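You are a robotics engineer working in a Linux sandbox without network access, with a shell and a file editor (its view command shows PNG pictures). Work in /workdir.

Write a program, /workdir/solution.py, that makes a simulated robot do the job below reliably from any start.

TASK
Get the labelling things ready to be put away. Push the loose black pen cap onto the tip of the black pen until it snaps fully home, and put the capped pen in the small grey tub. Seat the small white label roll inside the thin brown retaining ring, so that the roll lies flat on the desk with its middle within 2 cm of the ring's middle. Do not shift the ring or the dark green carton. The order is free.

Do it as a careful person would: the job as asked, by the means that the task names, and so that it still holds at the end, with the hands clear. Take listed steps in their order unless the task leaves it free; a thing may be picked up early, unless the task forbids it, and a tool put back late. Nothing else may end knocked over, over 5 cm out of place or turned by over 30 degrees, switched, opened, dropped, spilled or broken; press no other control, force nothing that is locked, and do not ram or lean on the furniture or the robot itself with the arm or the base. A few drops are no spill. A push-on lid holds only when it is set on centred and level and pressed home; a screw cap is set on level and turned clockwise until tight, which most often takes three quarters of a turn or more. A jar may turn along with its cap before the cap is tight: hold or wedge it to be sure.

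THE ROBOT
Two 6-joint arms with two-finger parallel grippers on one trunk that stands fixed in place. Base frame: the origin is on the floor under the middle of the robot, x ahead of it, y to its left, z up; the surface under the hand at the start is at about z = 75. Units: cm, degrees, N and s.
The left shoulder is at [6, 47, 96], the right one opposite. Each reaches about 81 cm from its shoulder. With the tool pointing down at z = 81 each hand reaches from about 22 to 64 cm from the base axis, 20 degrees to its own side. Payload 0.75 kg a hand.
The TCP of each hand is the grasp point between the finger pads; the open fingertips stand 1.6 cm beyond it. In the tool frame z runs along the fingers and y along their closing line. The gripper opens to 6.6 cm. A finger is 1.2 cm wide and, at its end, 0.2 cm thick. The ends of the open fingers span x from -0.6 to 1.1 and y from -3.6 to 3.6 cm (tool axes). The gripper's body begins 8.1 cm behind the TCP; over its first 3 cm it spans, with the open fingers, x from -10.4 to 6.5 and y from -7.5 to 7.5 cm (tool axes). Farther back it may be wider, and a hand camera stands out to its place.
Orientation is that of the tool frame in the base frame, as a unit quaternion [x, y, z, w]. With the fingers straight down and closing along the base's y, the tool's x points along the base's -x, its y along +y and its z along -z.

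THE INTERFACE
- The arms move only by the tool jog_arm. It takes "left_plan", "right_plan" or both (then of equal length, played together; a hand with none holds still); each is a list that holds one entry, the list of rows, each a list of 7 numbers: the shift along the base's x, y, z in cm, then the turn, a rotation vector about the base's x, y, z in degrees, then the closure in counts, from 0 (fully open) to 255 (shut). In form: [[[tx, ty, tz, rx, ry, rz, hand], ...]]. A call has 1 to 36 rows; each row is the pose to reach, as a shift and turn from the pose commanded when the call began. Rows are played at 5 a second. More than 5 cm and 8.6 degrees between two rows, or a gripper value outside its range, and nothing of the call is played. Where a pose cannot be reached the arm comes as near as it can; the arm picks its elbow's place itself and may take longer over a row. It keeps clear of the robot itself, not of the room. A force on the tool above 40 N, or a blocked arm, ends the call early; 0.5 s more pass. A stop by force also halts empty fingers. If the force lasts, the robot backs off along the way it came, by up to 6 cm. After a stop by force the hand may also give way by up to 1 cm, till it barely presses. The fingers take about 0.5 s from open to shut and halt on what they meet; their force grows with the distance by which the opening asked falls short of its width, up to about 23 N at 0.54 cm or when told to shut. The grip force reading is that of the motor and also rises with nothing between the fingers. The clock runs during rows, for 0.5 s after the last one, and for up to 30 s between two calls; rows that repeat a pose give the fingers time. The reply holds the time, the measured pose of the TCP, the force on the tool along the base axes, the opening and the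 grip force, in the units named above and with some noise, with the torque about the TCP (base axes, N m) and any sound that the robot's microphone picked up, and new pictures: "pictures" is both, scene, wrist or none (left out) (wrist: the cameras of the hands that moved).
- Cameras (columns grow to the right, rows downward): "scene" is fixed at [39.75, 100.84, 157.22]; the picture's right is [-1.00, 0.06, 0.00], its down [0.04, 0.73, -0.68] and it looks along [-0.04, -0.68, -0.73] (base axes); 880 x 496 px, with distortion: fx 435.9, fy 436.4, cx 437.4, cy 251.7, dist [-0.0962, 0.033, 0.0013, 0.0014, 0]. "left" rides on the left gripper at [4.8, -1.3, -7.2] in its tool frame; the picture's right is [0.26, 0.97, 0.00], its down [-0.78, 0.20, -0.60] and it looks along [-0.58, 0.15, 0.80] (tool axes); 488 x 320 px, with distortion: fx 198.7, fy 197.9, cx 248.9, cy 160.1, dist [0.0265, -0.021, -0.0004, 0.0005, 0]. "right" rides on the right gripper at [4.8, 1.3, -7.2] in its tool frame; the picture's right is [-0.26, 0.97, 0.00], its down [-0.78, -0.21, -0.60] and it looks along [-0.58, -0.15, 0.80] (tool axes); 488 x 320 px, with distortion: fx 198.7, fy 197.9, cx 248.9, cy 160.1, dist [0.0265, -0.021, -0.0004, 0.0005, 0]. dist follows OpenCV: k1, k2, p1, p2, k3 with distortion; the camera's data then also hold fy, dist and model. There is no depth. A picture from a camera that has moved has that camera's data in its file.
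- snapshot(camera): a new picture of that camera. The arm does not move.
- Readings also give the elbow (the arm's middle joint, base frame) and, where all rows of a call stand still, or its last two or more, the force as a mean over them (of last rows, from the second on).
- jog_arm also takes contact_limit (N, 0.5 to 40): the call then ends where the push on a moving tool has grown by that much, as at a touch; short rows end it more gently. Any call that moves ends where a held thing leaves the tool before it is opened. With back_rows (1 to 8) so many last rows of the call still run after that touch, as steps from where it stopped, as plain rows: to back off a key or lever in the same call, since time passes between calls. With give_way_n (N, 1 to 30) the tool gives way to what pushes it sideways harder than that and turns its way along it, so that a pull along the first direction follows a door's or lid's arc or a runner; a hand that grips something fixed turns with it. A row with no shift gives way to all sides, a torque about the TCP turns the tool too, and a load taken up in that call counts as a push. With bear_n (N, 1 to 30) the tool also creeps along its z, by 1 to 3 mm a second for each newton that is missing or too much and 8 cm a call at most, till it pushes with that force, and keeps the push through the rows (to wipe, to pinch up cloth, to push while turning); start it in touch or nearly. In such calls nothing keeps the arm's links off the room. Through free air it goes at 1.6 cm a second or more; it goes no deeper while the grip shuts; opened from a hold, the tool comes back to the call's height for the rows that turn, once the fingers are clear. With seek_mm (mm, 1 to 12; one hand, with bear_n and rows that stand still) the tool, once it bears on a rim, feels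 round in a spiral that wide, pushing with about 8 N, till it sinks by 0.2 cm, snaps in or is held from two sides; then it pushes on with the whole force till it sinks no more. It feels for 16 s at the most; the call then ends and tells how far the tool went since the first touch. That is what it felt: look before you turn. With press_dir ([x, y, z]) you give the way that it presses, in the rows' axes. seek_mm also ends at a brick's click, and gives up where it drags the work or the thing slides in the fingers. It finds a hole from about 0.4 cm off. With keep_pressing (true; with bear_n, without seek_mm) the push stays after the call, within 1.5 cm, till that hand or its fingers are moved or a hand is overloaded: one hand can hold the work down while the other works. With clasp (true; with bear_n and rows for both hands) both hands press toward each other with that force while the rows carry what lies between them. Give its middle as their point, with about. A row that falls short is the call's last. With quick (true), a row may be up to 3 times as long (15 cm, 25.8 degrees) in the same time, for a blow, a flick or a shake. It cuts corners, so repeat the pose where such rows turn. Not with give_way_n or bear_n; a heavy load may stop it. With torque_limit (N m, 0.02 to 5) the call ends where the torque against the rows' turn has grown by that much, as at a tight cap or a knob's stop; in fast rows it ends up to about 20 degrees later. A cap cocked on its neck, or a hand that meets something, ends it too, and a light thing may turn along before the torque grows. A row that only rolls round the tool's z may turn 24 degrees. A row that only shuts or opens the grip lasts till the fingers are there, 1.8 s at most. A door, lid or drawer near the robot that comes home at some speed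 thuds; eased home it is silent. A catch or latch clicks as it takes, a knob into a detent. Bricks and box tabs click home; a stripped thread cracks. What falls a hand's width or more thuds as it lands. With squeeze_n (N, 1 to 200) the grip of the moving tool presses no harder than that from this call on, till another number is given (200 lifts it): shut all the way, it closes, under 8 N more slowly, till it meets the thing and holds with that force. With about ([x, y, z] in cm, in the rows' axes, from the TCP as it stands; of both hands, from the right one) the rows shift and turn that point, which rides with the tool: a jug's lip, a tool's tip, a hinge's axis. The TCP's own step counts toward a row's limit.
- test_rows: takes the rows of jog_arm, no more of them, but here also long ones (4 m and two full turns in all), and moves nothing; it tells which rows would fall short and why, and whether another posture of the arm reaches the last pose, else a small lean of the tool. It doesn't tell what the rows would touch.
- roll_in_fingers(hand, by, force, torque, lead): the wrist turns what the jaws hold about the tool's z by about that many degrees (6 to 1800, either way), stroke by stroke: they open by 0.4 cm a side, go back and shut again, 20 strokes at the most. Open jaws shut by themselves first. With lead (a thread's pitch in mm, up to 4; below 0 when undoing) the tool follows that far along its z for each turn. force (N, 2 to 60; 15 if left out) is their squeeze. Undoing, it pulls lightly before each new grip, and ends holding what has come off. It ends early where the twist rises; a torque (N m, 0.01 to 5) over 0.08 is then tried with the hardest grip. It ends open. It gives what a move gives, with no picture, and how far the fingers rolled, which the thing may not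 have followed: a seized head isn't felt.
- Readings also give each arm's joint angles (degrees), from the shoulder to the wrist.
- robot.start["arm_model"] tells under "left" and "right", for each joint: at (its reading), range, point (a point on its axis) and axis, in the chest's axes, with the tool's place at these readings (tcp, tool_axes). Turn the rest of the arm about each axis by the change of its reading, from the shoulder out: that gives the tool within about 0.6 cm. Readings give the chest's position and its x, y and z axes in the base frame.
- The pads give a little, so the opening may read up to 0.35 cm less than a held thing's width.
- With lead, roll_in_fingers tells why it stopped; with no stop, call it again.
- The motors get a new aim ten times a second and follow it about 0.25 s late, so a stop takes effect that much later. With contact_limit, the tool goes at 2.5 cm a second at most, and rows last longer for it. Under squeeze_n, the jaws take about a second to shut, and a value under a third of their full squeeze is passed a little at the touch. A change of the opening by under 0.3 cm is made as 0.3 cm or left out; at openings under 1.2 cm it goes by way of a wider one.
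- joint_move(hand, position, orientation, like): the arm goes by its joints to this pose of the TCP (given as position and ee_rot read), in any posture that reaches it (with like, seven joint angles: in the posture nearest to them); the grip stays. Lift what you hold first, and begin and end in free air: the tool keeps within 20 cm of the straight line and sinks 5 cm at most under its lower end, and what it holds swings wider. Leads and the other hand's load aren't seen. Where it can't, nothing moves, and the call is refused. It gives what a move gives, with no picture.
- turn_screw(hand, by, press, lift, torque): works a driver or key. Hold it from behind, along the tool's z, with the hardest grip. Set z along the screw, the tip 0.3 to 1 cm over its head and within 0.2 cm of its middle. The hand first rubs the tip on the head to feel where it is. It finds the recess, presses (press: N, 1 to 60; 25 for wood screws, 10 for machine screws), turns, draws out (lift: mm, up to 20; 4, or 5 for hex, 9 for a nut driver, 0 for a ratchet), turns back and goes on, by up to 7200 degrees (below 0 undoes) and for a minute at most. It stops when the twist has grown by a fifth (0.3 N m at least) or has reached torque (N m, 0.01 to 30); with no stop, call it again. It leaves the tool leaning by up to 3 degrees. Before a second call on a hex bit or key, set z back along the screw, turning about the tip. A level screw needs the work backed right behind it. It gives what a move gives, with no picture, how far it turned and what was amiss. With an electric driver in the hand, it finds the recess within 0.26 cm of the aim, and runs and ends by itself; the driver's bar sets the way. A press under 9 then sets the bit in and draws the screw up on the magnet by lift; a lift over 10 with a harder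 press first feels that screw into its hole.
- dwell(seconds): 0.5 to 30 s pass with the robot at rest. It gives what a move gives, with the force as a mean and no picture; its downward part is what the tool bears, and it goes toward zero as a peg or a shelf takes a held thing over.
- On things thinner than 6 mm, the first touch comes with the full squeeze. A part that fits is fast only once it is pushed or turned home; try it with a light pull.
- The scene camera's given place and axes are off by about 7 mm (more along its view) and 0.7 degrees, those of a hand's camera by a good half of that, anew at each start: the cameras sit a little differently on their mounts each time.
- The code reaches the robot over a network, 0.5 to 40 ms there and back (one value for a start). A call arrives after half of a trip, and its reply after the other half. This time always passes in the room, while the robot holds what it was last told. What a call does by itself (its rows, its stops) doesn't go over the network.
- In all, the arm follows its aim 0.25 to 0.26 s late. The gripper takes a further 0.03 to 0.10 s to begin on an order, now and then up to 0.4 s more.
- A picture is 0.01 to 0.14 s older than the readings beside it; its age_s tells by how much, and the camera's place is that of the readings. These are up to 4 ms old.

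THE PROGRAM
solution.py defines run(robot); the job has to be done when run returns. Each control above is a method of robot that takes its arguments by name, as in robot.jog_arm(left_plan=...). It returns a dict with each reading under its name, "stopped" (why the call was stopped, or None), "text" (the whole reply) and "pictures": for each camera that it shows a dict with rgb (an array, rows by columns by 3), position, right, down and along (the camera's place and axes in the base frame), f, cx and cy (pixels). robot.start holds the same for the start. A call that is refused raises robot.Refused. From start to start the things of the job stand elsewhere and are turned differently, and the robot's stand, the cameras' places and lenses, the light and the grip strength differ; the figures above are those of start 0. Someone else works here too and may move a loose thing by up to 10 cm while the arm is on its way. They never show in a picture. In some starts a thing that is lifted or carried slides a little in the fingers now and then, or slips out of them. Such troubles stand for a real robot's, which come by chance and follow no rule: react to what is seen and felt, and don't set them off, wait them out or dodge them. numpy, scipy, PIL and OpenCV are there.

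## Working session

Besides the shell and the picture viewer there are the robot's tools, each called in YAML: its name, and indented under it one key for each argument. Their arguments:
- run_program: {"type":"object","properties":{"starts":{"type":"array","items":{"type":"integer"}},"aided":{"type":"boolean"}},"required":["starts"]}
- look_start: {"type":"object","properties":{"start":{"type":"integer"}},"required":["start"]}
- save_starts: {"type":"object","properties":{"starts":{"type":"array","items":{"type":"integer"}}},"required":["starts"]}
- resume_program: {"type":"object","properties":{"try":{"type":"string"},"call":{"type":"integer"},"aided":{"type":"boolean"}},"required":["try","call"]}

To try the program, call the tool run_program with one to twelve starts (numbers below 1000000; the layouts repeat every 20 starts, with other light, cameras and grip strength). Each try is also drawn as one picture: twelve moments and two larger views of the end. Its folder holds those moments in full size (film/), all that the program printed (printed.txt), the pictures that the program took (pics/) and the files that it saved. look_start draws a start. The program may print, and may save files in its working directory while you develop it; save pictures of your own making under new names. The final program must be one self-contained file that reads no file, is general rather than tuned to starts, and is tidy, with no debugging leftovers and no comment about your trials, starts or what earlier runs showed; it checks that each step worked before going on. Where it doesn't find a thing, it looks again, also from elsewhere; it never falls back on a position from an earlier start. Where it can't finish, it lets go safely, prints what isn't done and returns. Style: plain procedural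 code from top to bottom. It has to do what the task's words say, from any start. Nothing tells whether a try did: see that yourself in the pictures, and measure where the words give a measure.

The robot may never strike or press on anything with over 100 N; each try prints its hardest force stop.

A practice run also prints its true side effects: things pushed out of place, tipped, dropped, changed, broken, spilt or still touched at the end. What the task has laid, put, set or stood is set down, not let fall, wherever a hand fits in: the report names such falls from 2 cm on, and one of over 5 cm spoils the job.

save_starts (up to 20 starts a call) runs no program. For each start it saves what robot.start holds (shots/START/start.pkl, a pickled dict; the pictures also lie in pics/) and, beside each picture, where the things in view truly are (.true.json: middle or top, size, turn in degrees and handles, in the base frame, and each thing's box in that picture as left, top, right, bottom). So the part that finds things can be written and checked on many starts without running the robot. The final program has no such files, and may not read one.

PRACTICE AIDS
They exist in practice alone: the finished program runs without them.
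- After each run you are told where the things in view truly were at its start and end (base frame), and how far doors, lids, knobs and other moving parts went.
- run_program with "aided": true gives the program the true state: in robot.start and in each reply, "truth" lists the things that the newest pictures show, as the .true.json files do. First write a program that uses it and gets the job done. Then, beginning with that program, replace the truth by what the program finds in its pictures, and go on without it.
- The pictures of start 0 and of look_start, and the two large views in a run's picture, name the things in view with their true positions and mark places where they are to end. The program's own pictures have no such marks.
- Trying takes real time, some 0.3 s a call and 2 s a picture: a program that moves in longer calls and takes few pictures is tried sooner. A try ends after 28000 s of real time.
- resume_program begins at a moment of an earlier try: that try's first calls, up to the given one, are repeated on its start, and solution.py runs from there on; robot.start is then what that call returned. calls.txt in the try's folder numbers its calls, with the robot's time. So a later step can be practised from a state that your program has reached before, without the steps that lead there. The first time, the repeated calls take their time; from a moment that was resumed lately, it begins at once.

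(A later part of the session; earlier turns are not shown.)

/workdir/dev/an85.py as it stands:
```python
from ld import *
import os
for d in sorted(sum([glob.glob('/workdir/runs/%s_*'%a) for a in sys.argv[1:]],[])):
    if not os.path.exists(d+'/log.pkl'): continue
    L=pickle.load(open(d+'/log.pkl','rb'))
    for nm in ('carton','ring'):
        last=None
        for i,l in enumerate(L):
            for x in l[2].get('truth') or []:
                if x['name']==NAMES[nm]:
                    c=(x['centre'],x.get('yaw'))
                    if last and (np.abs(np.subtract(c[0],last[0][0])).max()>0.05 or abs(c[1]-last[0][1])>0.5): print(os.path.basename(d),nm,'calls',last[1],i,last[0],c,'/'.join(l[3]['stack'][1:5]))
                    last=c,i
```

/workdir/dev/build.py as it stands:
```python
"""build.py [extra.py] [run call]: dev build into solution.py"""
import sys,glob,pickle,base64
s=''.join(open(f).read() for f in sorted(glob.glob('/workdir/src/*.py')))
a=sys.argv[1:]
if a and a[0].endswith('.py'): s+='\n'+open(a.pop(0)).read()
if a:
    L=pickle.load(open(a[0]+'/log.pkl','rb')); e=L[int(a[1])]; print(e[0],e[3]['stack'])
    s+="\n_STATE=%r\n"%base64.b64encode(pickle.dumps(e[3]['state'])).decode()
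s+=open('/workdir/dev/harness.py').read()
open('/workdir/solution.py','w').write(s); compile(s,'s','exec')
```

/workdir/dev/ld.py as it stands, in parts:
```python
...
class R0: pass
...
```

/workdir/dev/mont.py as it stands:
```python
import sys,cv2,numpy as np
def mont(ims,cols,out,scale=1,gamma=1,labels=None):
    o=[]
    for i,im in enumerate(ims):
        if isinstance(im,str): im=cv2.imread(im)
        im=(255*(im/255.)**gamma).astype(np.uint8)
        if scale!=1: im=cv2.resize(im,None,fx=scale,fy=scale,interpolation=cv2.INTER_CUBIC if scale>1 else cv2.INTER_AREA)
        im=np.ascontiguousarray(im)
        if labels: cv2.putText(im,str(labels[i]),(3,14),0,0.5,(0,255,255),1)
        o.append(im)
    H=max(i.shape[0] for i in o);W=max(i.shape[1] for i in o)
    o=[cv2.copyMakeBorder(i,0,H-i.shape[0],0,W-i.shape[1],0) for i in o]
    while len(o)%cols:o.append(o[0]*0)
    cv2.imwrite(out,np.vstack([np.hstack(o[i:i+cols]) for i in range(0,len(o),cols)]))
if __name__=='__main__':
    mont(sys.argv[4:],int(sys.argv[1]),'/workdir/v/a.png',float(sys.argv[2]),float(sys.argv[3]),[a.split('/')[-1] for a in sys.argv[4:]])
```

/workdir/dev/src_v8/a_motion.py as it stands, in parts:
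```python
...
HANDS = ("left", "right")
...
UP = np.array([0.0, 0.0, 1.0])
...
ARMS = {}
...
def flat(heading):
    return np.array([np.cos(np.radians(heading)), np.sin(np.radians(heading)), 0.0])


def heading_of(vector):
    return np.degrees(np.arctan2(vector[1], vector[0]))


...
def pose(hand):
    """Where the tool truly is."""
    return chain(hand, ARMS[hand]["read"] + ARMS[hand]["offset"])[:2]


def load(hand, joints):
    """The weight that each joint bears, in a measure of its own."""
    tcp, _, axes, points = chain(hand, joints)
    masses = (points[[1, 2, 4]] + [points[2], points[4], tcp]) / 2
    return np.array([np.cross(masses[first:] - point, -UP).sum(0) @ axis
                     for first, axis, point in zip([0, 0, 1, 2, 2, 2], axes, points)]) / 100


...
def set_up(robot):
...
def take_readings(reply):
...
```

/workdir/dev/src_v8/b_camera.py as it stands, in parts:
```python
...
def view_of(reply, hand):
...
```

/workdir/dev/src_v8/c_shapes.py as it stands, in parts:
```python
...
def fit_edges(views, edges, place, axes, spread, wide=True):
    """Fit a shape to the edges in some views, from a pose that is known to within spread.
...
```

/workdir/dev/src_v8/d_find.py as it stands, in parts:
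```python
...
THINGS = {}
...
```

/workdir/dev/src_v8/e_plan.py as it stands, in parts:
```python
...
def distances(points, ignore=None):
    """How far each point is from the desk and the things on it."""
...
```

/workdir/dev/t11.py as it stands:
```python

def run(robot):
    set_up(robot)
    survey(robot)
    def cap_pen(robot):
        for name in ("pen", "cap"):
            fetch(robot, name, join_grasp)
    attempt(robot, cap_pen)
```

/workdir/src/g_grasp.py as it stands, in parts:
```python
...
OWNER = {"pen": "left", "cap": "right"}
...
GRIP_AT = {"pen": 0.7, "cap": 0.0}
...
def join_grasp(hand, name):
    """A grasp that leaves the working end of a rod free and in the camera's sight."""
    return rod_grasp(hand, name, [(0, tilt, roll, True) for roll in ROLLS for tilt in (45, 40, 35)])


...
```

```bash
cd /workdir/dev; cat > an88.py <<'E'
from ld import *
import os
new_place=grip_place
def old_place(name):
    place, axes = THINGS[name]
    return place + UP * max(0.35 - distances(place[None], name)[0], 0) + GRIP_AT[name] * flat(heading_of(axes[:,0]))
seen=set()
for d in sorted(glob.glob('/workdir/runs/0[23]*'))[::-1]:
    if not os.path.exists(d+'/log.pkl'): continue
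    import re
    s=int(re.findall(r'\d+',os.path.basename(d))[-1])%20
    if s in seen: continue
    L=pickle.load(open(d+'/log.pkl','rb')); r=R0(); r.start=L[0][2]; set_up(r)
    if not any('tour' in l[3]['stack'] for l in L): continue
    for h in HANDS: ARMS[h]['offset'],ARMS[h]['mount']=L[-1][3]['cal'][h]
    out=''
    for name,hand in OWNER.items():
        e=[l for l in L if 'lower' in l[3]['stack'] and 'take' in l[3]['stack'] and hand+'_plan' in l[1]]
        if not e: continue
        THINGS.clear(); THINGS.update(e[0][3]['state'][1])
        if name not in THINGS: continue
        res=[]
        for f in (old_place,new_place):
            grip_place=f; got=[]
            note=lambda *a: got.append(a[1:])
            join_grasp(hand,name); res.append(got)
        out+=' %s shift %.2f %s %s'%(name,np.linalg.norm(new_place(name)-old_place(name)),res[0],'' if res[0]==res[1] else '-> %s'%res[1])
    seen.add(s); print(s,os.path.basename(d),out)
    if len(seen)==20: break
E
python3 an88.py | sort -n
```

```text
0 035_start340  pen shift 0.45 []  cap shift 0.00 [] 
grasp 0 45 -10 True 0.16
grasp 0 45 -10 True 0.16
grasp 0 45 -10 True 0.24
grasp 0 45 -10 True 0.24
grasp 0 45 0 True 0.4
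grasp 0 45 0 True 0.4
grasp 0 45 0 True 0.4
grasp 0 45 0 True 0.4
grasp 0 45 0 True 0.4
grasp 0 45 0 True 0.4
grasp 0 45 0 True 0.4
grasp 0 45 0 True 0.4
grasp 0 45 0 True 0.4
grasp 0 45 0 True 0.4
grasp 0 45 0 True 0.4
grasp 0 45 0 True 0.4
grasp 0 45 0 True 0.4
grasp 0 45 0 True 0.4
grasp 0 45 0 True 0.4
grasp 0 45 0 True 0.4
grasp 0 45 0 True 0.4
grasp 0 45 0 True 0.4
grasp 0 45 0 True 0.4
grasp 0 45 0 True 0.4
grasp 0 45 0 True 0.4
grasp 0 45 0 True 0.4
grasp 0 45 0 True 0.4
grasp 0 45 0 True 0.4
grasp 0 45 0 True 0.4
grasp 0 45 0 True 0.4
grasp 0 45 0 True 0.4
grasp 0 45 0 True 0.4
grasp 0 45 0 True 0.4
grasp 0 45 0 True 0.4
grasp 0 45 0 True 0.4
grasp 0 45 0 True 0.4
grasp 0 45 0 True 0.4
grasp 0 45 0 True 0.4
grasp 0 45 0 True 0.4
grasp 0 45 0 True 0.4
grasp 0 45 0 True 0.4
grasp 0 45 0 True 0.4
grasp 0 45 0 True 0.4
grasp 0 45 0 True 0.4
grasp 0 45 0 True 0.4
grasp 0 45 0 True 0.4
grasp 0 45 0 True 0.4
grasp 0 45 0 True 0.4
grasp 0 45 0 True 0.4
grasp 0 45 0 True 0.4
grasp 0 45 0 True 0.4
grasp 0 45 0 True 0.4
grasp 0 45 0 True 0.4
grasp 0 45 0 True 0.4
grasp 0 45 0 True 0.4
grasp 0 45 0 True 0.4
grasp 0 45 0 True 0.4
grasp 0 45 0 True 0.4
grasp 0 45 0 True 0.4
grasp 0 45 0 True 0.4
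grasp 0 45 0 True 0.4
grasp 0 45 0 True 0.4
grasp 0 45 0 True 0.4
grasp 0 45 0 True 0.4
grasp 0 45 0 True 0.4
grasp 0 45 0 True 0.4
grasp 0 45 0 True 0.4
grasp 0 45 0 True 0.4
grasp 0 45 0 True 0.4
grasp 0 45 0 True 0.4
grasp 0 45 0 True 0.4
grasp 0 45 0 True 0.4
grasp 0 45 0 True 0.4
grasp 0 45 0 True 0.4
grasp 0 45 0 True 0.4
grasp 0 45 0 True 0.4
1 035_start341  pen shift 0.45 []  cap shift 0.00 [] 
2 034_start322  pen shift 0.45 []  cap shift 0.00 [] 
3 035_start343  pen shift 0.45 []  cap shift 0.00 [] 
4 036_start344  pen shift 0.45 []  cap shift 0.00 [] 
5 036_start345  pen shift 0.45 []  cap shift 0.00 [] 
6 034_start326  pen shift 0.00 []  cap shift 0.00 [] 
7 036_start347  pen shift 0.45 []  cap shift 0.00 [] 
8 034_start328  pen shift 0.45 []  cap shift 0.00 [] 
9 036_start349  pen shift 0.45 []  cap shift 0.00 [] 
10 038_start50  pen shift 0.45 []  cap shift 0.00 [] 
11 034_start331  pen shift 0.45 []  cap shift 0.00 [] 
12 038_start52  pen shift 0.00 []  cap shift 0.00 [] 
13 036_start353  pen shift 0.45 []  cap shift 0.00 [] 
14 036_start354  pen shift 0.45 []  cap shift 0.00 [] 
15 035_start335  pen shift 0.45 []  cap shift 0.00 [] 
16 030_start56  pen shift 0.45 []  cap shift 0.00 [] 
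17 024_start17  pen shift 0.45 []  cap shift 0.00 [] 
19 026_start39  pen shift 0.45 []  cap shift 0.00 [] 
```

```bash
cd /workdir/dev; cat > an88.py <<'E'
from ld import *
import os,re,ld
new_place=grip_place
def old_place(name):
    place, axes = THINGS[name]
    return place + UP * max(0.35 - distances(place[None], name)[0], 0) + GRIP_AT[name] * flat(heading_of(axes[:,0]))
seen=set()
for d in sorted(glob.glob('/workdir/runs/0[123]*'))[::-1]:
    if not os.path.exists(d+'/log.pkl'): continue
    s=int(re.findall(r'\d+',os.path.basename(d))[-1])%20
    if s in seen: continue
    L=pickle.load(open(d+'/log.pkl','rb')); r=R0(); r.start=L[0][2]; set_up(r)
    if not any('tour' in l[3]['stack'] for l in L): continue
    for h in HANDS: ARMS[h]['offset'],ARMS[h]['mount']=L[-1][3]['cal'][h]
    out=''
    for name,hand in OWNER.items():
        e=[l for l in L if 'lower' in l[3]['stack'] and 'take' in l[3]['stack'] and hand+'_plan' in l[1]]
        if not e: continue
        THINGS.clear(); THINGS.update(e[0][3]['state'][1])
        if name not in THINGS: continue
        res=[]
        for f in (old_place,new_place):
            ld.grip_place=f; got=[]
            ld.note=lambda *a: got.append(a[2:4]+a[5:])
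            join_grasp(hand,name); res.append(got)
        c,ca=THINGS['carton']; p,pa=THINGS[name]
        out+=' | %s %s hd %.0f shift %.2f %s %s'%(name,(p-c)@ca,heading_of(pa[:,0]@ca),np.linalg.norm(new_place(name)-old_place(name)),res[0],'' if res[0]==res[1] else '-> %s'%res[1])
    seen.add(s); print(s,os.path.basename(d)[:3],out)
    if len(seen)==20: break
E
python3 an88.py | sort -n
```

```text
0 035  | pen [3.95 4.24 0.49] hd -0 shift 0.45 [(45, 0, 0.4)]  | cap [-0.12 -3.76  0.7 ] hd 90 shift 0.00 [(45, 0, 0.4)] 
1 035  | pen [3.97 4.22 0.42] hd -0 shift 0.45 [(45, 0, 0.4)]  | cap [-0.14 -3.74  0.56] hd 90 shift 0.00 [(45, 0, 0.4)] 
2 034  | pen [3.95 4.21 0.44] hd -0 shift 0.45 [(45, 0, 0.4)]  | cap [-0.16 -3.75  0.57] hd 90 shift 0.00 [(45, 0, 0.4)] 
3 035  | pen [3.96 4.22 0.45] hd -0 shift 0.45 [(45, 0, 0.4)]  | cap [-0.14 -3.78  0.71] hd 90 shift 0.00 [(45, 0, 0.4)] 
4 036  | pen [3.96 4.21 0.44] hd -0 shift 0.45 [(45, 0, 0.4)]  | cap [-0.12 -3.77  0.72] hd 90 shift 0.00 [(45, 0, 0.4)] 
5 036  | pen [3.97 4.21 0.43] hd -0 shift 0.45 [(45, 0, 0.4)]  | cap [-0.16 -3.78  0.67] hd 90 shift 0.00 [(45, 0, 0.4)] 
6 034  | pen [2.07 1.79 0.43] hd -2 shift 0.00 [(45, 0, 0.4)]  | cap [-0.14 -3.77  0.58] hd 90 shift 0.00 [(45, 0, 0.4)] 
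7 036  | pen [3.99 4.22 0.43] hd -0 shift 0.45 [(45, 0, 0.4)]  | cap [-0.15 -3.66  0.49] hd 90 shift 0.00 [(45, 0, 0.4)] 
8 034  | pen [3.98 4.2  0.5 ] hd -0 shift 0.45 [(45, 0, 0.4)]  | cap [-0.16 -3.64  0.49] hd 90 shift 0.00 [(45, 0, 0.4)] 
9 036  | pen [3.98 4.22 0.43] hd -0 shift 0.45 [(45, 0, 0.4)]  | cap [-0.16 -3.73  0.52] hd 91 shift 0.00 [(45, 0, 0.4)] 
10 038  | pen [4.01 4.21 0.42] hd -0 shift 0.45 [(45, -10, 0.16)]  | cap [-0.18 -3.7   0.51] hd 90 shift 0.00 [(45, 0, 0.4)] 
11 034  | pen [3.98 4.22 0.46] hd -0 shift 0.45 [(45, 0, 0.4)]  | cap [-0.17 -3.73  0.6 ] hd 90 shift 0.00 [(45, 0, 0.4)] 
12 038  | pen [-1.46  0.14  0.4 ] hd 1 shift 0.00 [(45, -10, 0.24)]  | cap [-0.14 -3.78  0.64] hd 90 shift 0.00 [(45, 0, 0.4)] 
13 036  | pen [3.98 4.23 0.43] hd -0 shift 0.45 [(45, 0, 0.4)]  | cap [-0.17 -3.75  0.56] hd 90 shift 0.00 [(45, 0, 0.4)] 
14 036  | pen [3.98 4.2  0.41] hd -0 shift 0.45 [(45, 0, 0.4)]  | cap [-0.15 -3.65  0.5 ] hd 91 shift 0.00 [(45, 0, 0.4)] 
15 035  | pen [3.98 4.2  0.42] hd -0 shift 0.45 [(45, 0, 0.4)]  | cap [-0.1  -3.53  0.46] hd 91 shift 0.00 [(45, 0, 0.4)] 
16 030  | pen [3.99 4.2  0.44] hd -0 shift 0.45 [(45, 0, 0.4)]  | cap [-0.16 -3.7   0.51] hd 91 shift 0.00 [(45, 0, 0.4)] 
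17 024  | pen [3.96 4.22 0.43] hd -0 shift 0.45 [(45, 0, 0.4)]  | cap [-0.15 -3.73  0.57] hd 90 shift 0.00 [(45, 0, 0.4)] 
18 018  | pen [3.97 4.23 0.47] hd -0 shift 0.45 [(45, 0, 0.4)]  | cap [-0.1  -3.65  0.47] hd 91 shift 0.00 [(45, 0, 0.4)] 
19 026  | pen [3.98 4.22 0.42] hd -0 shift 0.45 [(45, 0, 0.4)]  | cap [-0.12 -3.66  0.58] hd 90 shift 0.00 [(45, 0, 0.4)] 
```

```bash
cd /workdir/dev; cat > an89.py <<'E'
from ld import *
import os,re
rows=[]
for d in sorted(sum([glob.glob('/workdir/runs/%s*'%a) for a in sys.argv[1:]],[])):
    if not os.path.exists(d+'/log.pkl'): continue
    L=pickle.load(open(d+'/log.pkl','rb')); r=R0(); r.start=L[0][2]; set_up(r)
    for h in HANDS: ARMS[h]['offset'],ARMS[h]['mount']=L[-1][3]['cal'][h]
    for i,(n,kw,o,ex) in enumerate(L):
        if n=='snapshot' and kw['camera']=='left' and ex['stack'][-2:]==['take','look'] and 'cap_pen' in ex['stack']:
            take_readings(o); v=view_of(o,'left'); T=ex['state'][1]
            if 'pen' not in T: continue
            p,a,sup,cnt=fit_edges([v],pen_edges,*T['pen'],[0.1,0.3,0.03,0,0.2,2])
            tcp,tool=pose('left'); c,ca=T['carton']
            pad=tcp+tool@[0.2,0,1.4]
            side=np.cross(UP,a[:,0])
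            inward=-np.sign((p-c)@ca[:,1])*ca[:,1]
            e=((pad-p)@side)*(side@inward); m=((T['pen'][0]-p)@side)*(side@inward)
            g=[l for l in L[i+1:i+2]][0][2]['left_finger_gap']
            print(os.path.basename(d),'hand inward of pen %.2f  (noted pen inward %.2f) sup %.2f gap %.2f -> %.2f'%(e,m,sup,ARMS['left']['gap'],g)); rows.append(e)
print(np.mean(rows),np.std(rows))
E
python3 an89.py 034 035 036 038
```

```text
Traceback (most recent call last):
  File "/workdir/dev/an89.py", line 10, in <module>
    take_readings(o); v=view_of(o,'left'); T=ex['state'][1]
    ~~~~~~~~~~~~~^^^
  File "/workdir/src/a_motion.py", line 167, in take_readings
    axes = Rotation.from_quat(reply[hand + "_ee_rot"]).as_matrix()
                              ~~~~~^^^^^^^^^^^^^^^^^^
KeyError: 'left_ee_rot'
```

```bash
cd /workdir/dev; sed -i "s/take_readings(o); v=view_of/take_readings(L[i-1][2]); v=view_of/" an89.py; python3 an89.py 034 035 036 038
```

```text
034_start312 hand inward of pen -0.02  (noted pen inward -0.02) sup 0.67 gap 2.21 -> 0.86
034_start322 hand inward of pen -0.04  (noted pen inward -0.03) sup 0.64 gap 2.18 -> 0.84
034_start326 hand inward of pen -0.05  (noted pen inward -0.03) sup 0.54 gap 2.24 -> 0.88
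034_start328 hand inward of pen -0.10  (noted pen inward -0.05) sup 0.64 gap 2.20 -> 0.84
034_start330 hand inward of pen -0.23  (noted pen inward 0.03) sup 0.64 gap 2.20 -> 0.86
034_start331 hand inward of pen 0.09  (noted pen inward 0.03) sup 0.62 gap 2.21 -> 0.83
034_start332 hand inward of pen 0.01  (noted pen inward 0.04) sup 0.66 gap 2.22 -> 0.85
034_start335 hand inward of pen -0.16  (noted pen inward 0.01) sup 0.61 gap 2.20 -> 0.83
035_start330 hand inward of pen -0.17  (noted pen inward 0.02) sup 0.60 gap 2.20 -> 0.86
035_start330 hand inward of pen 0.05  (noted pen inward 0.03) sup 0.57 gap 2.17 -> 0.86
035_start335 hand inward of pen -0.11  (noted pen inward 0.02) sup 0.69 gap 2.20 -> 0.83
035_start340 hand inward of pen 0.07  (noted pen inward 0.02) sup 0.59 gap 2.21 -> 0.86
035_start341 hand inward of pen -0.02  (noted pen inward -0.05) sup 0.65 gap 2.22 -> 0.86
035_start343 hand inward of pen -0.02  (noted pen inward -0.05) sup 0.64 gap 2.20 -> 0.84
035_start344 hand inward of pen 0.02  (noted pen inward -0.01) sup 0.69 gap 2.16 -> 0.85
035_start345 hand inward of pen -0.03  (noted pen inward -0.01) sup 0.69 gap 2.18 -> 0.82
035_start345 hand inward of pen -0.00  (noted pen inward 0.00) sup 0.72 gap 2.21 -> 0.82
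035_start352 hand inward of pen 0.09  (noted pen inward 0.03) sup 0.65 gap 2.19 -> 0.85
035_start352 hand inward of pen -0.04  (noted pen inward 0.01) sup 0.59 gap 2.21 -> 0.83
036_start344 hand inward of pen 0.06  (noted pen inward 0.00) sup 0.66 gap 2.16 -> 0.85
036_start345 hand inward of pen 0.04  (noted pen inward 0.03) sup 0.69 gap 2.18 -> 0.82
036_start347 hand inward of pen 0.10  (noted pen inward 0.05) sup 0.58 gap 2.24 -> 0.86
036_start349 hand inward of pen -0.05  (noted pen inward 0.00) sup 0.64 gap 2.25 -> 0.87
036_start353 hand inward of pen 0.00  (noted pen inward -0.00) sup 0.57 gap 2.20 -> 0.84
036_start353 hand inward of pen -0.04  (noted pen inward -0.00) sup 0.58 gap 2.20 -> 0.84
036_start354 hand inward of pen 0.01  (noted pen inward 0.00) sup 0.68 gap 2.21 -> 0.85
038_start32 hand inward of pen -0.10  (noted pen inward -0.01) sup 0.66 gap 2.16 -> 0.86
038_start330 hand inward of pen -0.12  (noted pen inward 0.04) sup 0.61 gap 2.20 -> 0.86
038_start410 hand inward of pen -0.11  (noted pen inward 0.03) sup 0.58 gap 2.19 -> 0.87
038_start412 hand inward of pen 0.01  (noted pen inward 0.01) sup 0.66 gap 2.22 -> 0.85
038_start50 hand inward of pen -0.11  (noted pen inward 0.04) sup 0.65 gap 2.18 -> 0.84
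038_start52 hand inward of pen 0.05  (noted pen inward 0.01) sup 0.67 gap 2.20 -> 0.84
-0.028554299122630383 0.08088744337273839
```

```bash
cd /workdir/dev; python3 build.py t11.py
```

```text
(no output)
```

run_program:
  starts: [410,330,50,70,412,32,52,72]
  aided: true

```text
start 410: the program ran to its end; ended at 138 s after 71 calls; force stops 0; side effects: pen is still touched; pen/cap is still touched; picture: runs/039_start410/film.png
truly, at the start (base frame, cm): gel pen middle [57.0, -0.8, 85.8], turned -90.0 degrees; desk waste tub middle [46.5, 18.0, 78.0], turned -118.0 degrees; small label roll middle [58.0, -28.2, 76.8], turned 114.0 degrees; bare desk strip top [47.7, 8.0, 75.0], turned -90.0 degrees; pen cap middle [52.7, -8.5, 85.7], turned 0.0 degrees; sealed cragfil carton middle [53.0, -5.0, 80.1], turned -90.0 degrees; brown rubber band middle [42.1, -39.5, 75.1], turned -89.0 degrees; near dust flap of the y-series carton middle [61.7, 47.5, 86.7], turned to 142.0 degrees (shut 0.0, open 150.0); ink pad middle [67.0, 62.0, 75.6], turned -90.0 degrees; tester switch middle [69.4, -29.6, 78.9], turned to -12.0 degrees (shut -12.0, open 12.0); y-series carton tuck flap middle [72.8, 41.1, 95.7], turned to 18.0 degrees (shut 4.0, open 90.0)
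truly, at the end (base frame, cm): gel pen middle [41.1, 29.2, 90.0], turned 178.0 degrees; desk waste tub middle [46.5, 18.0, 78.0], turned -118.0 degrees; small label roll middle [58.0, -28.2, 76.8], turned 114.0 degrees; pen cap middle [52.7, -8.6, 90.6], turned -1.0 degrees; sealed cragfil carton middle [52.9, -5.0, 80.1], turned -90.0 degrees; lot h pouch middle [72.1, -1.8, 75.6]; contact bar middle [79.2, -11.9, 85.2], turned to 110.0 degrees (shut 0.0, open 110.0); near dust flap of the y-series carton middle [61.7, 47.5, 86.7], turned to 142.0 degrees (shut 0.0, open 150.0); tester switch middle [69.4, -29.6, 78.9], turned to -12.0 degrees (shut -12.0, open 12.0); bare phone screen middle [71.2, 8.5, 75.4], turned -93.0 degrees; screen tester middle [76.0, -24.0, 77.4], turned -90.0 degrees; silicone work mat middle [72.5, 8.0, 75.1], turned -89.0 degrees; test key middle [74.8, -29.6, 78.8], slid to -0.0 (shut 0.0, open 0.2); y-series carton lid middle [72.8, 41.0, 90.4], turned to 100.0 degrees (shut 0.0, open 175.0); y-series carton tuck flap middle [72.8, 41.1, 95.7], turned to 18.0 degrees (shut 4.0, open 90.0); lot k pouch middle [72.1, 32.3, 77.2]
truly, parts that move: near dust flap of the y-series carton turns from 0 (shut) to 150 (open) degrees: 142 at the start, 142 to 142 on the way, 142 at the end; tester switch turns from -12 (shut) to 12 (open) degrees: -12 at the start, -12 to -12 on the way, -12 at the end; y-series carton tuck flap turns from 4 (shut) to 90 (open) degrees: 18 at the start, 18 to 18 on the way, 18 at the end; y-series carton lid turns from 0 (shut) to 175 (open) degrees: 100 at the start, 100 to 100 on the way, 100 at the end; test key slides from 0 (shut) to 2 (open) mm: -0 at the start, -0 to -0 on the way, -0 at the end; contact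 bar turns from 0 (shut) to 110 (open) degrees: 110 at the start, 110 to 110 on the way, 110 at the end

start 330: the program ran to its end; ended at 138 s after 73 calls; force stops 0; side effects: pen is still touched; pen/cap is still touched; picture: runs/039_start330/film.png
truly, at the start (base frame, cm): gel pen middle [57.0, -0.8, 85.8], turned -90.0 degrees; desk waste tub middle [46.5, 18.0, 78.0], turned -118.0 degrees; small label roll middle [58.0, -28.2, 76.8], turned 114.0 degrees; bare desk strip top [47.7, 8.0, 75.0], turned -90.0 degrees; brown rubber band middle [42.1, -39.5, 75.1], turned -89.0 degrees; pen cap middle [52.7, -8.5, 85.7], turned 0.0 degrees; sealed cragfil carton middle [53.0, -5.0, 80.1], turned -90.0 degrees; tester switch middle [69.4, -29.6, 78.9], turned to -12.0 degrees (shut -12.0, open 12.0); sponge middle [67.0, -45.0, 76.6]; test key middle [74.8, -29.6, 78.8], slid to -0.0 (shut 0.0, open 0.2); screen tester middle [76.0, -24.0, 77.4], turned -90.0 degrees; microfibre cloth middle [64.4, -61.3, 75.1], its own corners [[57.5, -54.8, 75.1], [58.1, -67.6, 75.2], [70.9, -67.6, 75.1], [70.3, -54.8, 75.3]], 100% lying open; bare phone screen middle [71.2, 8.5, 75.4], turned -93.0 degrees
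truly, at the end (base frame, cm): gel pen middle [41.0, 29.7, 89.9], turned 179.0 degrees; desk waste tub middle [46.5, 18.0, 78.0], turned -118.0 degrees; small label roll middle [58.0, -28.2, 76.8], turned 114.0 degrees; bare desk strip top [47.7, 8.0, 75.0], turned -90.0 degrees; pen cap middle [52.6, -8.6, 90.3], turned -1.0 degrees; sealed cragfil carton middle [53.0, -5.0, 80.1], turned -90.0 degrees; lot h pouch middle [72.1, -1.8, 75.6]; contact bar middle [79.2, -11.9, 85.2], turned to 110.0 degrees (shut 0.0, open 110.0); near dust flap of the y-series carton middle [61.7, 47.5, 86.7], turned to 142.0 degrees (shut 0.0, open 150.0); tester switch middle [69.4, -29.6, 78.9], turned to -12.0 degrees (shut -12.0, open 12.0); bare phone screen middle [71.2, 8.5, 75.4], turned -93.0 degrees; screen tester middle [76.0, -24.0, 77.4], turned -90.0 degrees; silicone work mat middle [72.5, 8.0, 75.1], turned -89.0 degrees; test key middle [74.8, -29.6, 78.8], slid to -0.0 (shut 0.0, open 0.2); y-series carton lid middle [72.8, 41.0, 90.4], turned to 100.0 degrees (shut 0.0, open 175.0); y-series carton tuck flap middle [72.8, 41.1, 95.7], turned to 18.0 degrees (shut 4.0, open 90.0)
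truly, parts that move: tester switch turns from -12 (shut) to 12 (open) degrees: -12 at the start, -12 to -12 on the way, -12 at the end; test key slides from 0 (shut) to 2 (open) mm: -0 at the start, -0 to -0 on the way, -0 at the end; near dust flap of the y-series carton turns from 0 (shut) to 150 (open) degrees: 142 at the start, 142 to 142 on the way, 142 at the end; y-series carton tuck flap turns from 4 (shut) to 90 (open) degrees: 18 at the start, 18 to 18 on the way, 18 at the end; y-series carton lid turns from 0 (shut) to 175 (open) degrees: 100 at the start, 100 to 100 on the way, 100 at the end; contact bar turns from 0 (shut) to 110 (open) degrees: 110 at the start, 110 to 110 on the way, 110 at the end

start 50: the program ran to its end; ended at 179 s after 90 calls; force stops 0; side effects: pen is still touched; pen/cap is still touched; picture: runs/039_start50/film.png
truly, at the start (base frame, cm): gel pen middle [57.0, -0.8, 85.8], turned -90.0 degrees; desk waste tub middle [46.5, 18.0, 78.0], turned -118.0 degrees; small label roll middle [58.0, -28.2, 76.8], turned 114.0 degrees; bare desk strip top [47.7, 8.0, 75.0], turned -90.0 degrees; pen cap middle [52.7, -8.5, 85.7], turned 0.0 degrees; sealed cragfil carton middle [53.0, -5.0, 80.1], turned -90.0 degrees; brown rubber band middle [42.1, -39.5, 75.1], turned -89.0 degrees; tester switch middle [69.4, -29.6, 78.9], turned to -12.0 degrees (shut -12.0, open 12.0); test key middle [74.8, -29.6, 78.8], slid to -0.0 (shut 0.0, open 0.2); sponge middle [67.0, -45.0, 76.6]; bare phone screen middle [71.2, 8.5, 75.4], turned -93.0 degrees; screen tester middle [76.0, -24.0, 77.4], turned -90.0 degrees; contact bar middle [79.2, -11.8, 85.2], turned to 110.0 degrees (shut 0.0, open 110.0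)
truly, at the end (base frame, cm): gel pen middle [41.4, 29.5, 90.1], turned 179.0 degrees; desk waste tub middle [46.5, 18.0, 78.0], turned -118.0 degrees; small label roll middle [58.0, -28.2, 76.8], turned 114.0 degrees; bare desk strip top [47.7, 8.0, 75.0], turned -90.0 degrees; pen cap middle [52.9, -8.7, 90.8], turned -1.0 degrees; sealed cragfil carton middle [52.9, -5.0, 80.1], turned -90.0 degrees; lot h pouch middle [72.1, -1.8, 75.6]; contact bar middle [79.2, -11.8, 85.2], turned to 110.0 degrees (shut 0.0, open 110.0); near dust flap of the y-series carton middle [61.7, 47.5, 86.7], turned to 142.0 degrees (shut 0.0, open 150.0); tester switch middle [69.4, -29.6, 78.9], turned to -12.0 degrees (shut -12.0, open 12.0); bare phone screen middle [71.2, 8.5, 75.4], turned -93.0 degrees; screen tester middle [76.0, -24.0, 77.4], turned -90.0 degrees; silicone work mat middle [72.5, 8.0, 75.1], turned -89.0 degrees; test key middle [74.8, -29.6, 78.8], slid to -0.0 (shut 0.0, open 0.2); y-series carton lid middle [72.8, 41.0, 90.4], turned to 100.0 degrees (shut 0.0, open 175.0); y-series carton tuck flap middle [72.8, 41.1, 95.7], turned to 18.0 degrees (shut 4.0, open 90.0)
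truly, parts that move: tester switch turns from -12 (shut) to 12 (open) degrees: -12 at the start, -12 to -12 on the way, -12 at the end; test key slides from 0 (shut) to 2 (open) mm: -0 at the start, -0 to -0 on the way, -0 at the end; contact bar turns from 0 (shut) to 110 (open) degrees: 110 at the start, 110 to 110 on the way, 110 at the end; near dust flap of the y-series carton turns from 0 (shut) to 150 (open) degrees: 142 at the start, 142 to 142 on the way, 142 at the end; y-series carton tuck flap turns from 4 (shut) to 90 (open) degrees: 18 at the start, 18 to 18 on the way, 18 at the end; y-series carton lid turns from 0 (shut) to 175 (open) degrees: 100 at the start, 100 to 100 on the way, 100 at the end

start 70: the program ran to its end; ended at 189 s after 99 calls; force stops 0; side effects: pen is still touched; pen/cap is still touched; picture: runs/039_start70/film.png
truly, at the start (base frame, cm): gel pen middle [57.0, -0.8, 85.8], turned -90.0 degrees; desk waste tub middle [46.5, 18.0, 78.0], turned -118.0 degrees; small label roll middle [58.0, -28.2, 76.8], turned 114.0 degrees; brown rubber band middle [42.1, -39.5, 75.1], turned -89.0 degrees; pen cap middle [52.7, -8.5, 85.7], turned 0.0 degrees; tester switch middle [69.4, -29.6, 78.9], turned to -12.0 degrees (shut -12.0, open 12.0); sponge middle [67.0, -45.0, 76.6]; near dust flap of the y-series carton middle [61.7, 47.5, 86.7], turned to 142.0 degrees (shut 0.0, open 150.0); sealed cragfil carton middle [53.0, -5.0, 80.1], turned -90.0 degrees; test key middle [74.8, -29.6, 78.8], slid to -0.0 (shut 0.0, open 0.2); screen tester middle [76.0, -24.0, 77.4], turned -90.0 degrees; ink pad middle [67.0, 62.0, 75.6], turned -90.0 degrees; microfibre cloth middle [64.4, -61.3,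 75.1], its own corners [[57.5, -54.8, 75.1], [58.1, -67.6, 75.2], [70.9, -67.6, 75.1], [70.3, -54.8, 75.3]], 100% lying open; contact bar middle [79.2, -11.9, 85.2], turned to 110.0 degrees (shut 0.0, open 110.0); y-series carton tuck flap middle [72.8, 41.1, 95.7], turned to 18.0 degrees (shut 4.0, open 90.0)
truly, at the end (base frame, cm): gel pen middle [41.3, 29.3, 89.9], turned 179.0 degrees; desk waste tub middle [46.5, 18.0, 78.0], turned -118.0 degrees; small label roll middle [58.0, -28.2, 76.8], turned 114.0 degrees; bare desk strip top [47.7, 8.0, 75.0], turned -90.0 degrees; pen cap middle [52.7, -8.5, 90.9], turned 1.0 degrees; sealed cragfil carton middle [53.0, -5.0, 80.1], turned -90.0 degrees; lot h pouch middle [72.1, -1.8, 75.6]; contact bar middle [79.2, -11.9, 85.2], turned to 110.0 degrees (shut 0.0, open 110.0); near dust flap of the y-series carton middle [61.7, 47.5, 86.7], turned to 142.0 degrees (shut 0.0, open 150.0); tester switch middle [69.4, -29.6, 78.9], turned to -12.0 degrees (shut -12.0, open 12.0); bare phone screen middle [71.2, 8.5, 75.4], turned -93.0 degrees; screen tester middle [76.0, -24.0, 77.4], turned -90.0 degrees; silicone work mat middle [72.5, 8.0, 75.1], turned -89.0 degrees; test key middle [74.8, -29.6, 78.8], slid to -0.0 (shut 0.0, open 0.2); y-series carton lid middle [72.8, 41.0, 90.4], turned to 100.0 degrees (shut 0.0, open 175.0); y-series carton tuck flap middle [72.8, 41.1, 95.7], turned to 18.0 degrees (shut 4.0, open 90.0)
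truly, parts that move: tester switch turns from -12 (shut) to 12 (open) degrees: -12 at the start, -12 to -12 on the way, -12 at the end; near dust flap of the y-series carton turns from 0 (shut) to 150 (open) degrees: 142 at the start, 142 to 142 on the way, 142 at the end; test key slides from 0 (shut) to 2 (open) mm: -0 at the start, -0 to -0 on the way, -0 at the end; contact bar turns from 0 (shut) to 110 (open) degrees: 110 at the start, 110 to 110 on the way, 110 at the end; y-series carton tuck flap turns from 4 (shut) to 90 (open) degrees: 18 at the start, 18 to 18 on the way, 18 at the end; y-series carton lid turns from 0 (shut) to 175 (open) degrees: 100 at the start, 100 to 100 on the way, 100 at the end

start 412: the program ran to its end; ended at 132 s after 69 calls; force stops 0; side effects: pen is still touched; pen/cap is still touched; picture: runs/039_start412/film.png
truly, at the start (base frame, cm): gel pen middle [57.0, -0.8, 85.8], turned -90.0 degrees; desk waste tub middle [46.6, 8.9, 78.0], turned 60.0 degrees; small label roll middle [57.9, -31.4, 76.8], turned -64.0 degrees; bare desk strip top [47.7, 8.0, 75.0], turned -90.0 degrees; pen cap middle [52.7, -8.5, 85.7], turned 0.0 degrees; brown rubber band middle [40.7, -26.7, 75.1], turned -89.0 degrees; sealed cragfil carton middle [53.0, -5.0, 80.1], turned -90.0 degrees
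truly, at the end (base frame, cm): gel pen middle [42.2, 29.6, 90.2], turned 178.0 degrees; desk waste tub middle [46.6, 8.9, 78.0], turned 60.0 degrees; small label roll middle [57.9, -31.4, 76.8], turned -64.0 degrees; bare desk strip top [47.7, 8.0, 75.0], turned -90.0 degrees; pen cap middle [52.8, -8.5, 90.7], turned 0.0 degrees; sealed cragfil carton middle [52.9, -5.0, 80.1], turned -90.0 degrees; lot h pouch middle [72.1, -1.8, 75.6]; brown rubber band middle [40.7, -26.7, 75.1], turned -89.0 degrees; near dust flap of the y-series carton middle [61.7, 47.5, 86.7], turned to 142.0 degrees (shut 0.0, open 150.0); contact bar middle [79.2, -11.8, 85.2], turned to 110.0 degrees (shut 0.0, open 110.0); tester switch middle [69.4, -29.6, 78.9], turned to -12.0 degrees (shut -12.0, open 12.0); bare phone screen middle [71.2, 8.5, 75.4], turned -93.0 degrees; screen tester middle [76.0, -24.0, 77.4], turned -90.0 degrees; silicone work mat middle [72.5, 8.0, 75.1], turned -89.0 degrees; test key middle [74.8, -29.6, 78.8], slid to -0.0 (shut 0.0, open 0.2); y-series carton lid middle [72.8, 41.0, 90.4], turned to 100.0 degrees (shut 0.0, open 175.0)
truly, parts that move: near dust flap of the y-series carton turns from 0 (shut) to 150 (open) degrees: 142 at the start, 142 to 142 on the way, 142 at the end; y-series carton tuck flap turns from 4 (shut) to 90 (open) degrees: 18 at the start, 18 to 18 on the way, 18 at the end; y-series carton lid turns from 0 (shut) to 175 (open) degrees: 100 at the start, 100 to 100 on the way, 100 at the end; tester switch turns from -12 (shut) to 12 (open) degrees: -12 at the start, -12 to -12 on the way, -12 at the end; test key slides from 0 (shut) to 2 (open) mm: -0 at the start, -0 to -0 on the way, -0 at the end; contact bar turns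 from 0 (shut) to 110 (open) degrees: 110 at the start, 110 to 110 on the way, 110 at the end

start 32: the program ran to its end; ended at 133 s after 66 calls; force stops 0; side effects: pen is still touched; pen/cap is still touched; picture: runs/039_start32/film.png
truly, at the start (base frame, cm): gel pen middle [57.0, -0.8, 85.8], turned -90.0 degrees; desk waste tub middle [46.6, 8.9, 78.0], turned 60.0 degrees; small label roll middle [57.9, -31.4, 76.8], turned -64.0 degrees; bare desk strip top [47.7, 8.0, 75.0], turned -90.0 degrees; pen cap middle [52.7, -8.5, 85.7], turned 0.0 degrees; brown rubber band middle [40.7, -26.7, 75.1], turned -89.0 degrees; sealed cragfil carton middle [53.0, -5.0, 80.1], turned -90.0 degrees; near dust flap of the y-series carton middle [61.7, 47.5, 86.7], turned to 142.0 degrees (shut 0.0, open 150.0); tester switch middle [69.4, -29.6, 78.9], turned to -12.0 degrees (shut -12.0, open 12.0); ink pad middle [67.0, 62.0, 75.6], turned -90.0 degrees; y-series carton tuck flap middle [72.8, 41.1, 95.7], turned to 18.0 degrees (shut 4.0, open 90.0); test key middle [74.8, -29.6, 78.8], slid to -0.0 (shut 0.0, open 0.2)
truly, at the end (base frame, cm): gel pen middle [42.1, 29.6, 90.4], turned 179.0 degrees; desk waste tub middle [46.6, 8.9, 78.0], turned 60.0 degrees; small label roll middle [57.9, -31.4, 76.8], turned -64.0 degrees; bare desk strip top [47.7, 8.0, 75.0], turned -90.0 degrees; pen cap middle [52.9, -8.6, 90.8], turned -1.0 degrees; sealed cragfil carton middle [53.0, -5.0, 80.1], turned -90.0 degrees; lot h pouch middle [72.1, -1.8, 75.6]; brown rubber band middle [40.7, -26.7, 75.1], turned -89.0 degrees; near dust flap of the y-series carton middle [61.7, 47.5, 86.7], turned to 142.0 degrees (shut 0.0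, open 150.0); contact bar middle [79.2, -11.9, 85.2], turned to 110.0 degrees (shut 0.0, open 110.0); tester switch middle [69.4, -29.6, 78.9], turned to -12.0 degrees (shut -12.0, open 12.0); bare phone screen middle [71.2, 8.5, 75.4], turned -93.0 degrees; screen tester middle [76.0, -24.0, 77.4], turned -90.0 degrees; silicone work mat middle [72.5, 8.0, 75.1], turned -89.0 degrees; test key middle [74.8, -29.6, 78.8], slid to -0.0 (shut 0.0, open 0.2); y-series carton lid middle [72.8, 41.0, 90.4], turned to 100.0 degrees (shut 0.0, open 175.0)
truly, parts that move: near dust flap of the y-series carton turns from 0 (shut) to 150 (open) degrees: 142 at the start, 142 to 142 on the way, 142 at the end; tester switch turns from -12 (shut) to 12 (open) degrees: -12 at the start, -12 to -12 on the way, -12 at the end; y-series carton tuck flap turns from 4 (shut) to 90 (open) degrees: 18 at the start, 18 to 18 on the way, 18 at the end; test key slides from 0 (shut) to 2 (open) mm: -0 at the start, -0 to -0 on the way, -0 at the end; y-series carton lid turns from 0 (shut) to 175 (open) degrees: 100 at the start, 100 to 100 on the way, 100 at the end; contact bar turns from 0 (shut) to 110 (open) degrees: 110 at the start, 110 to 110 on the way, 110 at the end

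start 52: the program ran to its end; ended at 133 s after 66 calls; force stops 0; side effects: pen is still touched; pen/cap is still touched; picture: runs/039_start52/film.png
truly, at the start (base frame, cm): gel pen middle [57.0, -0.8, 85.8], turned -90.0 degrees; desk waste tub middle [46.6, 8.9, 78.0], turned 60.0 degrees; small label roll middle [57.9, -31.4, 76.8], turned -64.0 degrees; bare desk strip top [47.7, 8.0, 75.0], turned -90.0 degrees; brown rubber band middle [40.7, -26.7, 75.1], turned -89.0 degrees; pen cap middle [52.7, -8.5, 85.7], turned 0.0 degrees; near dust flap of the y-series carton middle [61.7, 47.5, 86.7], turned to 142.0 degrees (shut 0.0, open 150.0); sealed cragfil carton middle [53.0, -5.0, 80.1], turned -90.0 degrees; ink pad middle [67.0, 62.0, 75.6], turned -90.0 degrees; tester switch middle [69.4, -29.6, 78.9], turned to -12.0 degrees (shut -12.0, open 12.0); y-series carton tuck flap middle [72.8, 41.1, 95.7], turned to 18.0 degrees (shut 4.0, open 90.0); sponge middle [67.0, -45.0, 76.6]; rubber stamp middle [76.0, 62.0, 78.9], turned -90.0 degrees; y-series carton lid middle [72.8, 41.0, 90.4], turned to 100.0 degrees (shut 0.0, open 175.0)
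truly, at the end (base frame, cm): gel pen middle [42.3, 29.5, 90.4], turned 179.0 degrees; desk waste tub middle [46.6, 8.9, 78.0], turned 60.0 degrees; small label roll middle [57.9, -31.4, 76.8], turned -64.0 degrees; bare desk strip top [47.7, 8.0, 75.0], turned -90.0 degrees; pen cap middle [52.8, -8.5, 90.6], turned -3.0 degrees; sealed cragfil carton middle [53.0, -5.0, 80.1], turned -90.0 degrees; lot h pouch middle [72.1, -1.8, 75.6]; brown rubber band middle [40.7, -26.7, 75.1], turned -89.0 degrees; near dust flap of the y-series carton middle [61.7, 47.5, 86.7], turned to 142.0 degrees (shut 0.0, open 150.0); contact bar middle [79.2, -11.8, 85.2], turned to 110.0 degrees (shut 0.0, open 110.0); tester switch middle [69.4, -29.6, 78.9], turned to -12.0 degrees (shut -12.0, open 12.0); bare phone screen middle [71.2, 8.5, 75.4], turned -93.0 degrees; screen tester middle [76.0, -24.0, 77.4], turned -90.0 degrees; silicone work mat middle [72.5, 8.0, 75.1], turned -89.0 degrees; test key middle [74.8, -29.6, 78.8], slid to -0.0 (shut 0.0, open 0.2); y-series carton lid middle [72.8, 41.0, 90.4], turned to 100.0 degrees (shut 0.0, open 175.0)
truly, parts that move: near dust flap of the y-series carton turns from 0 (shut) to 150 (open) degrees: 142 at the start, 142 to 142 on the way, 142 at the end; tester switch turns from -12 (shut) to 12 (open) degrees: -12 at the start, -12 to -12 on the way, -12 at the end; y-series carton tuck flap turns from 4 (shut) to 90 (open) degrees: 18 at the start, 18 to 18 on the way, 18 at the end; y-series carton lid turns from 0 (shut) to 175 (open) degrees: 100 at the start, 100 to 100 on the way, 100 at the end; test key slides from 0 (shut) to 2 (open) mm: -0 at the start, -0 to -0 on the way, -0 at the end; contact bar turns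 from 0 (shut) to 110 (open) degrees: 110 at the start, 110 to 110 on the way, 110 at the end

start 72: the program ran to its end; ended at 130 s after 63 calls; force stops 0; side effects: pen is still touched; pen/cap is still touched; picture: runs/039_start72/film.png
truly, at the start (base frame, cm): gel pen middle [57.0, -0.8, 85.8], turned -90.0 degrees; desk waste tub middle [46.6, 8.9, 78.0], turned 60.0 degrees; small label roll middle [57.9, -31.4, 76.8], turned -64.0 degrees; bare desk strip top [47.7, 8.0, 75.0], turned -90.0 degrees; pen cap middle [52.7, -8.5, 85.7], turned 0.0 degrees; sealed cragfil carton middle [53.0, -5.0, 80.1], turned -90.0 degrees; brown rubber band middle [40.7, -26.7, 75.1], turned -89.0 degrees
truly, at the end (base frame, cm): gel pen middle [42.1, 29.1, 89.8], turned 170.0 degrees; desk waste tub middle [46.6, 8.9, 78.0], turned 60.0 degrees; small label roll middle [57.9, -31.4, 76.8], turned -64.0 degrees; bare desk strip top [47.7, 8.0, 75.0], turned -90.0 degrees; pen cap middle [52.7, -8.4, 90.5], turned 1.0 degrees; sealed cragfil carton middle [53.0, -5.0, 80.1], turned -90.0 degrees; lot h pouch middle [72.1, -1.8, 75.6]; brown rubber band middle [40.7, -26.7, 75.1], turned -89.0 degrees; near dust flap of the y-series carton middle [61.7, 47.5, 86.7], turned to 142.0 degrees (shut 0.0, open 150.0); contact bar middle [79.2, -11.8, 85.2], turned to 110.0 degrees (shut 0.0, open 110.0); tester switch middle [69.4, -29.6, 78.9], turned to -12.0 degrees (shut -12.0, open 12.0); bare phone screen middle [71.2, 8.5, 75.4], turned -93.0 degrees; screen tester middle [76.0, -24.0, 77.4], turned -90.0 degrees; silicone work mat middle [72.5, 8.0, 75.1], turned -89.0 degrees; test key middle [74.8, -29.6, 78.8], slid to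 -0.0 (shut 0.0, open 0.2); y-series carton lid middle [72.8, 41.0, 90.4], turned to 100.0 degrees (shut 0.0, open 175.0)
truly, parts that move: near dust flap of the y-series carton turns from 0 (shut) to 150 (open) degrees: 142 at the start, 142 to 142 on the way, 142 at the end; y-series carton tuck flap turns from 4 (shut) to 90 (open) degrees: 18 at the start, 18 to 18 on the way, 18 at the end; y-series carton lid turns from 0 (shut) to 175 (open) degrees: 100 at the start, 100 to 100 on the way, 100 at the end; tester switch turns from -12 (shut) to 12 (open) degrees: -12 at the start, -12 to -12 on the way, -12 at the end; test key slides from 0 (shut) to 2 (open) mm: -0 at the start, -0 to -0 on the way, -0 at the end; contact bar turns from 0 (shut) to 110 (open) degrees: 110 at the start, 110 to 110 on the way, 110 at the end
```

```bash
cd /workdir/dev; python3 an85.py 039; python3 an86.py 039; python3 an89.py 039; grep -H "TROUBLE\|REPLY\|search" ../runs/039*/notes.txt | cut -c1-220
```

```text
039_start410 carton calls 69 70 ([53.0, -5.0, 80.1], -90.0) ([52.9, -5.0, 80.1], -90.0) cap_pen/fetch/take/set_gap
039_start412 carton calls 67 68 ([53.0, -5.0, 80.1], -90.0) ([52.9, -5.0, 80.1], -90.0) cap_pen/fetch/take/set_gap
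039_start50 carton calls 88 89 ([53.0, -5.0, 80.1], -90.0) ([52.9, -5.0, 80.1], -90.0) cap_pen/fetch/take/set_gap
039_32 l   s0.61 g0.10 C0.09 
039_32 r   s0.76 g0.25 C0.13 
039_330 l   s0.57 g0.13 C0.10 
039_330 r   s0.70 g0.40 g0.13 C0.11 
039_410 l   s0.61 g0.31 g0.08 C0.11 
039_410 r   s0.57 g0.16 C0.11 SHIFT [-0.1  0.   0. ]
039_412 l   s0.64 g0.06 C0.12 
039_412 r   s0.64 g0.09 C0.11 SHIFT [-0.1  0.   0. ]
039_50 l   s0.53 g0.05 
039_50 l   s0.33 g0.08 g0.05 C0.19 
039_50 r   s0.51 g0.12 C0.08 SHIFT [-0.1  0.   0. ]
039_52 l   s0.49 g0.25 g0.08 C0.16 
039_52 r   s0.70 g0.13 n0.22 C0.36 
039_70 l   s0.51 g0.12 
039_70 l   s0.60 g0.20 C0.22 
039_70 r   s0.77 g0.11 C0.10 
039_72 l   s0.56 g0.26 C0.38 
039_72 r   s0.73 g0.33 C0.25 
039_start32 hand inward of pen 0.36  (noted pen inward -0.02) sup 0.66 gap 2.16 -> 0.86
039_start330 hand inward of pen 0.30  (noted pen inward -0.06) sup 0.62 gap 2.20 -> 0.86
039_start410 hand inward of pen 0.17  (noted pen inward -0.09) sup 0.58 gap 2.19 -> 0.89
039_start412 hand inward of pen 0.40  (noted pen inward -0.05) sup 0.67 gap 2.22 -> 0.85
039_start50 hand inward of pen 0.12  (noted pen inward -0.13) sup 0.27 gap 2.18 -> 2.18
039_start50 hand inward of pen 0.00  (noted pen inward 0.06) sup 0.58 gap 2.18 -> 0.84
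039_start52 hand inward of pen 0.18  (noted pen inward -0.07) sup 0.66 gap 2.20 -> 0.86
039_start70 hand inward of pen 0.11  (noted pen inward -0.17) sup 0.28 gap 2.18 -> 2.20
039_start70 hand inward of pen 0.16  (noted pen inward 0.02) sup 0.51 gap 2.23 -> 0.85
039_start72 hand inward of pen 0.37  (noted pen inward -0.00) sup 0.63 gap 2.18 -> 0.84
0.21744924274715852 0.1261884359599608
../runs/039_start50/notes.txt:45 TROUBLE gone before closing pen
../runs/039_start50/notes.txt:54 search pen [56.34, -3.22, 85.34] 3.36
../runs/039_start70/notes.txt:49 TROUBLE gone before closing pen
../runs/039_start70/notes.txt:59 search pen [53.94, -4.24, 85.48] 0.69
```

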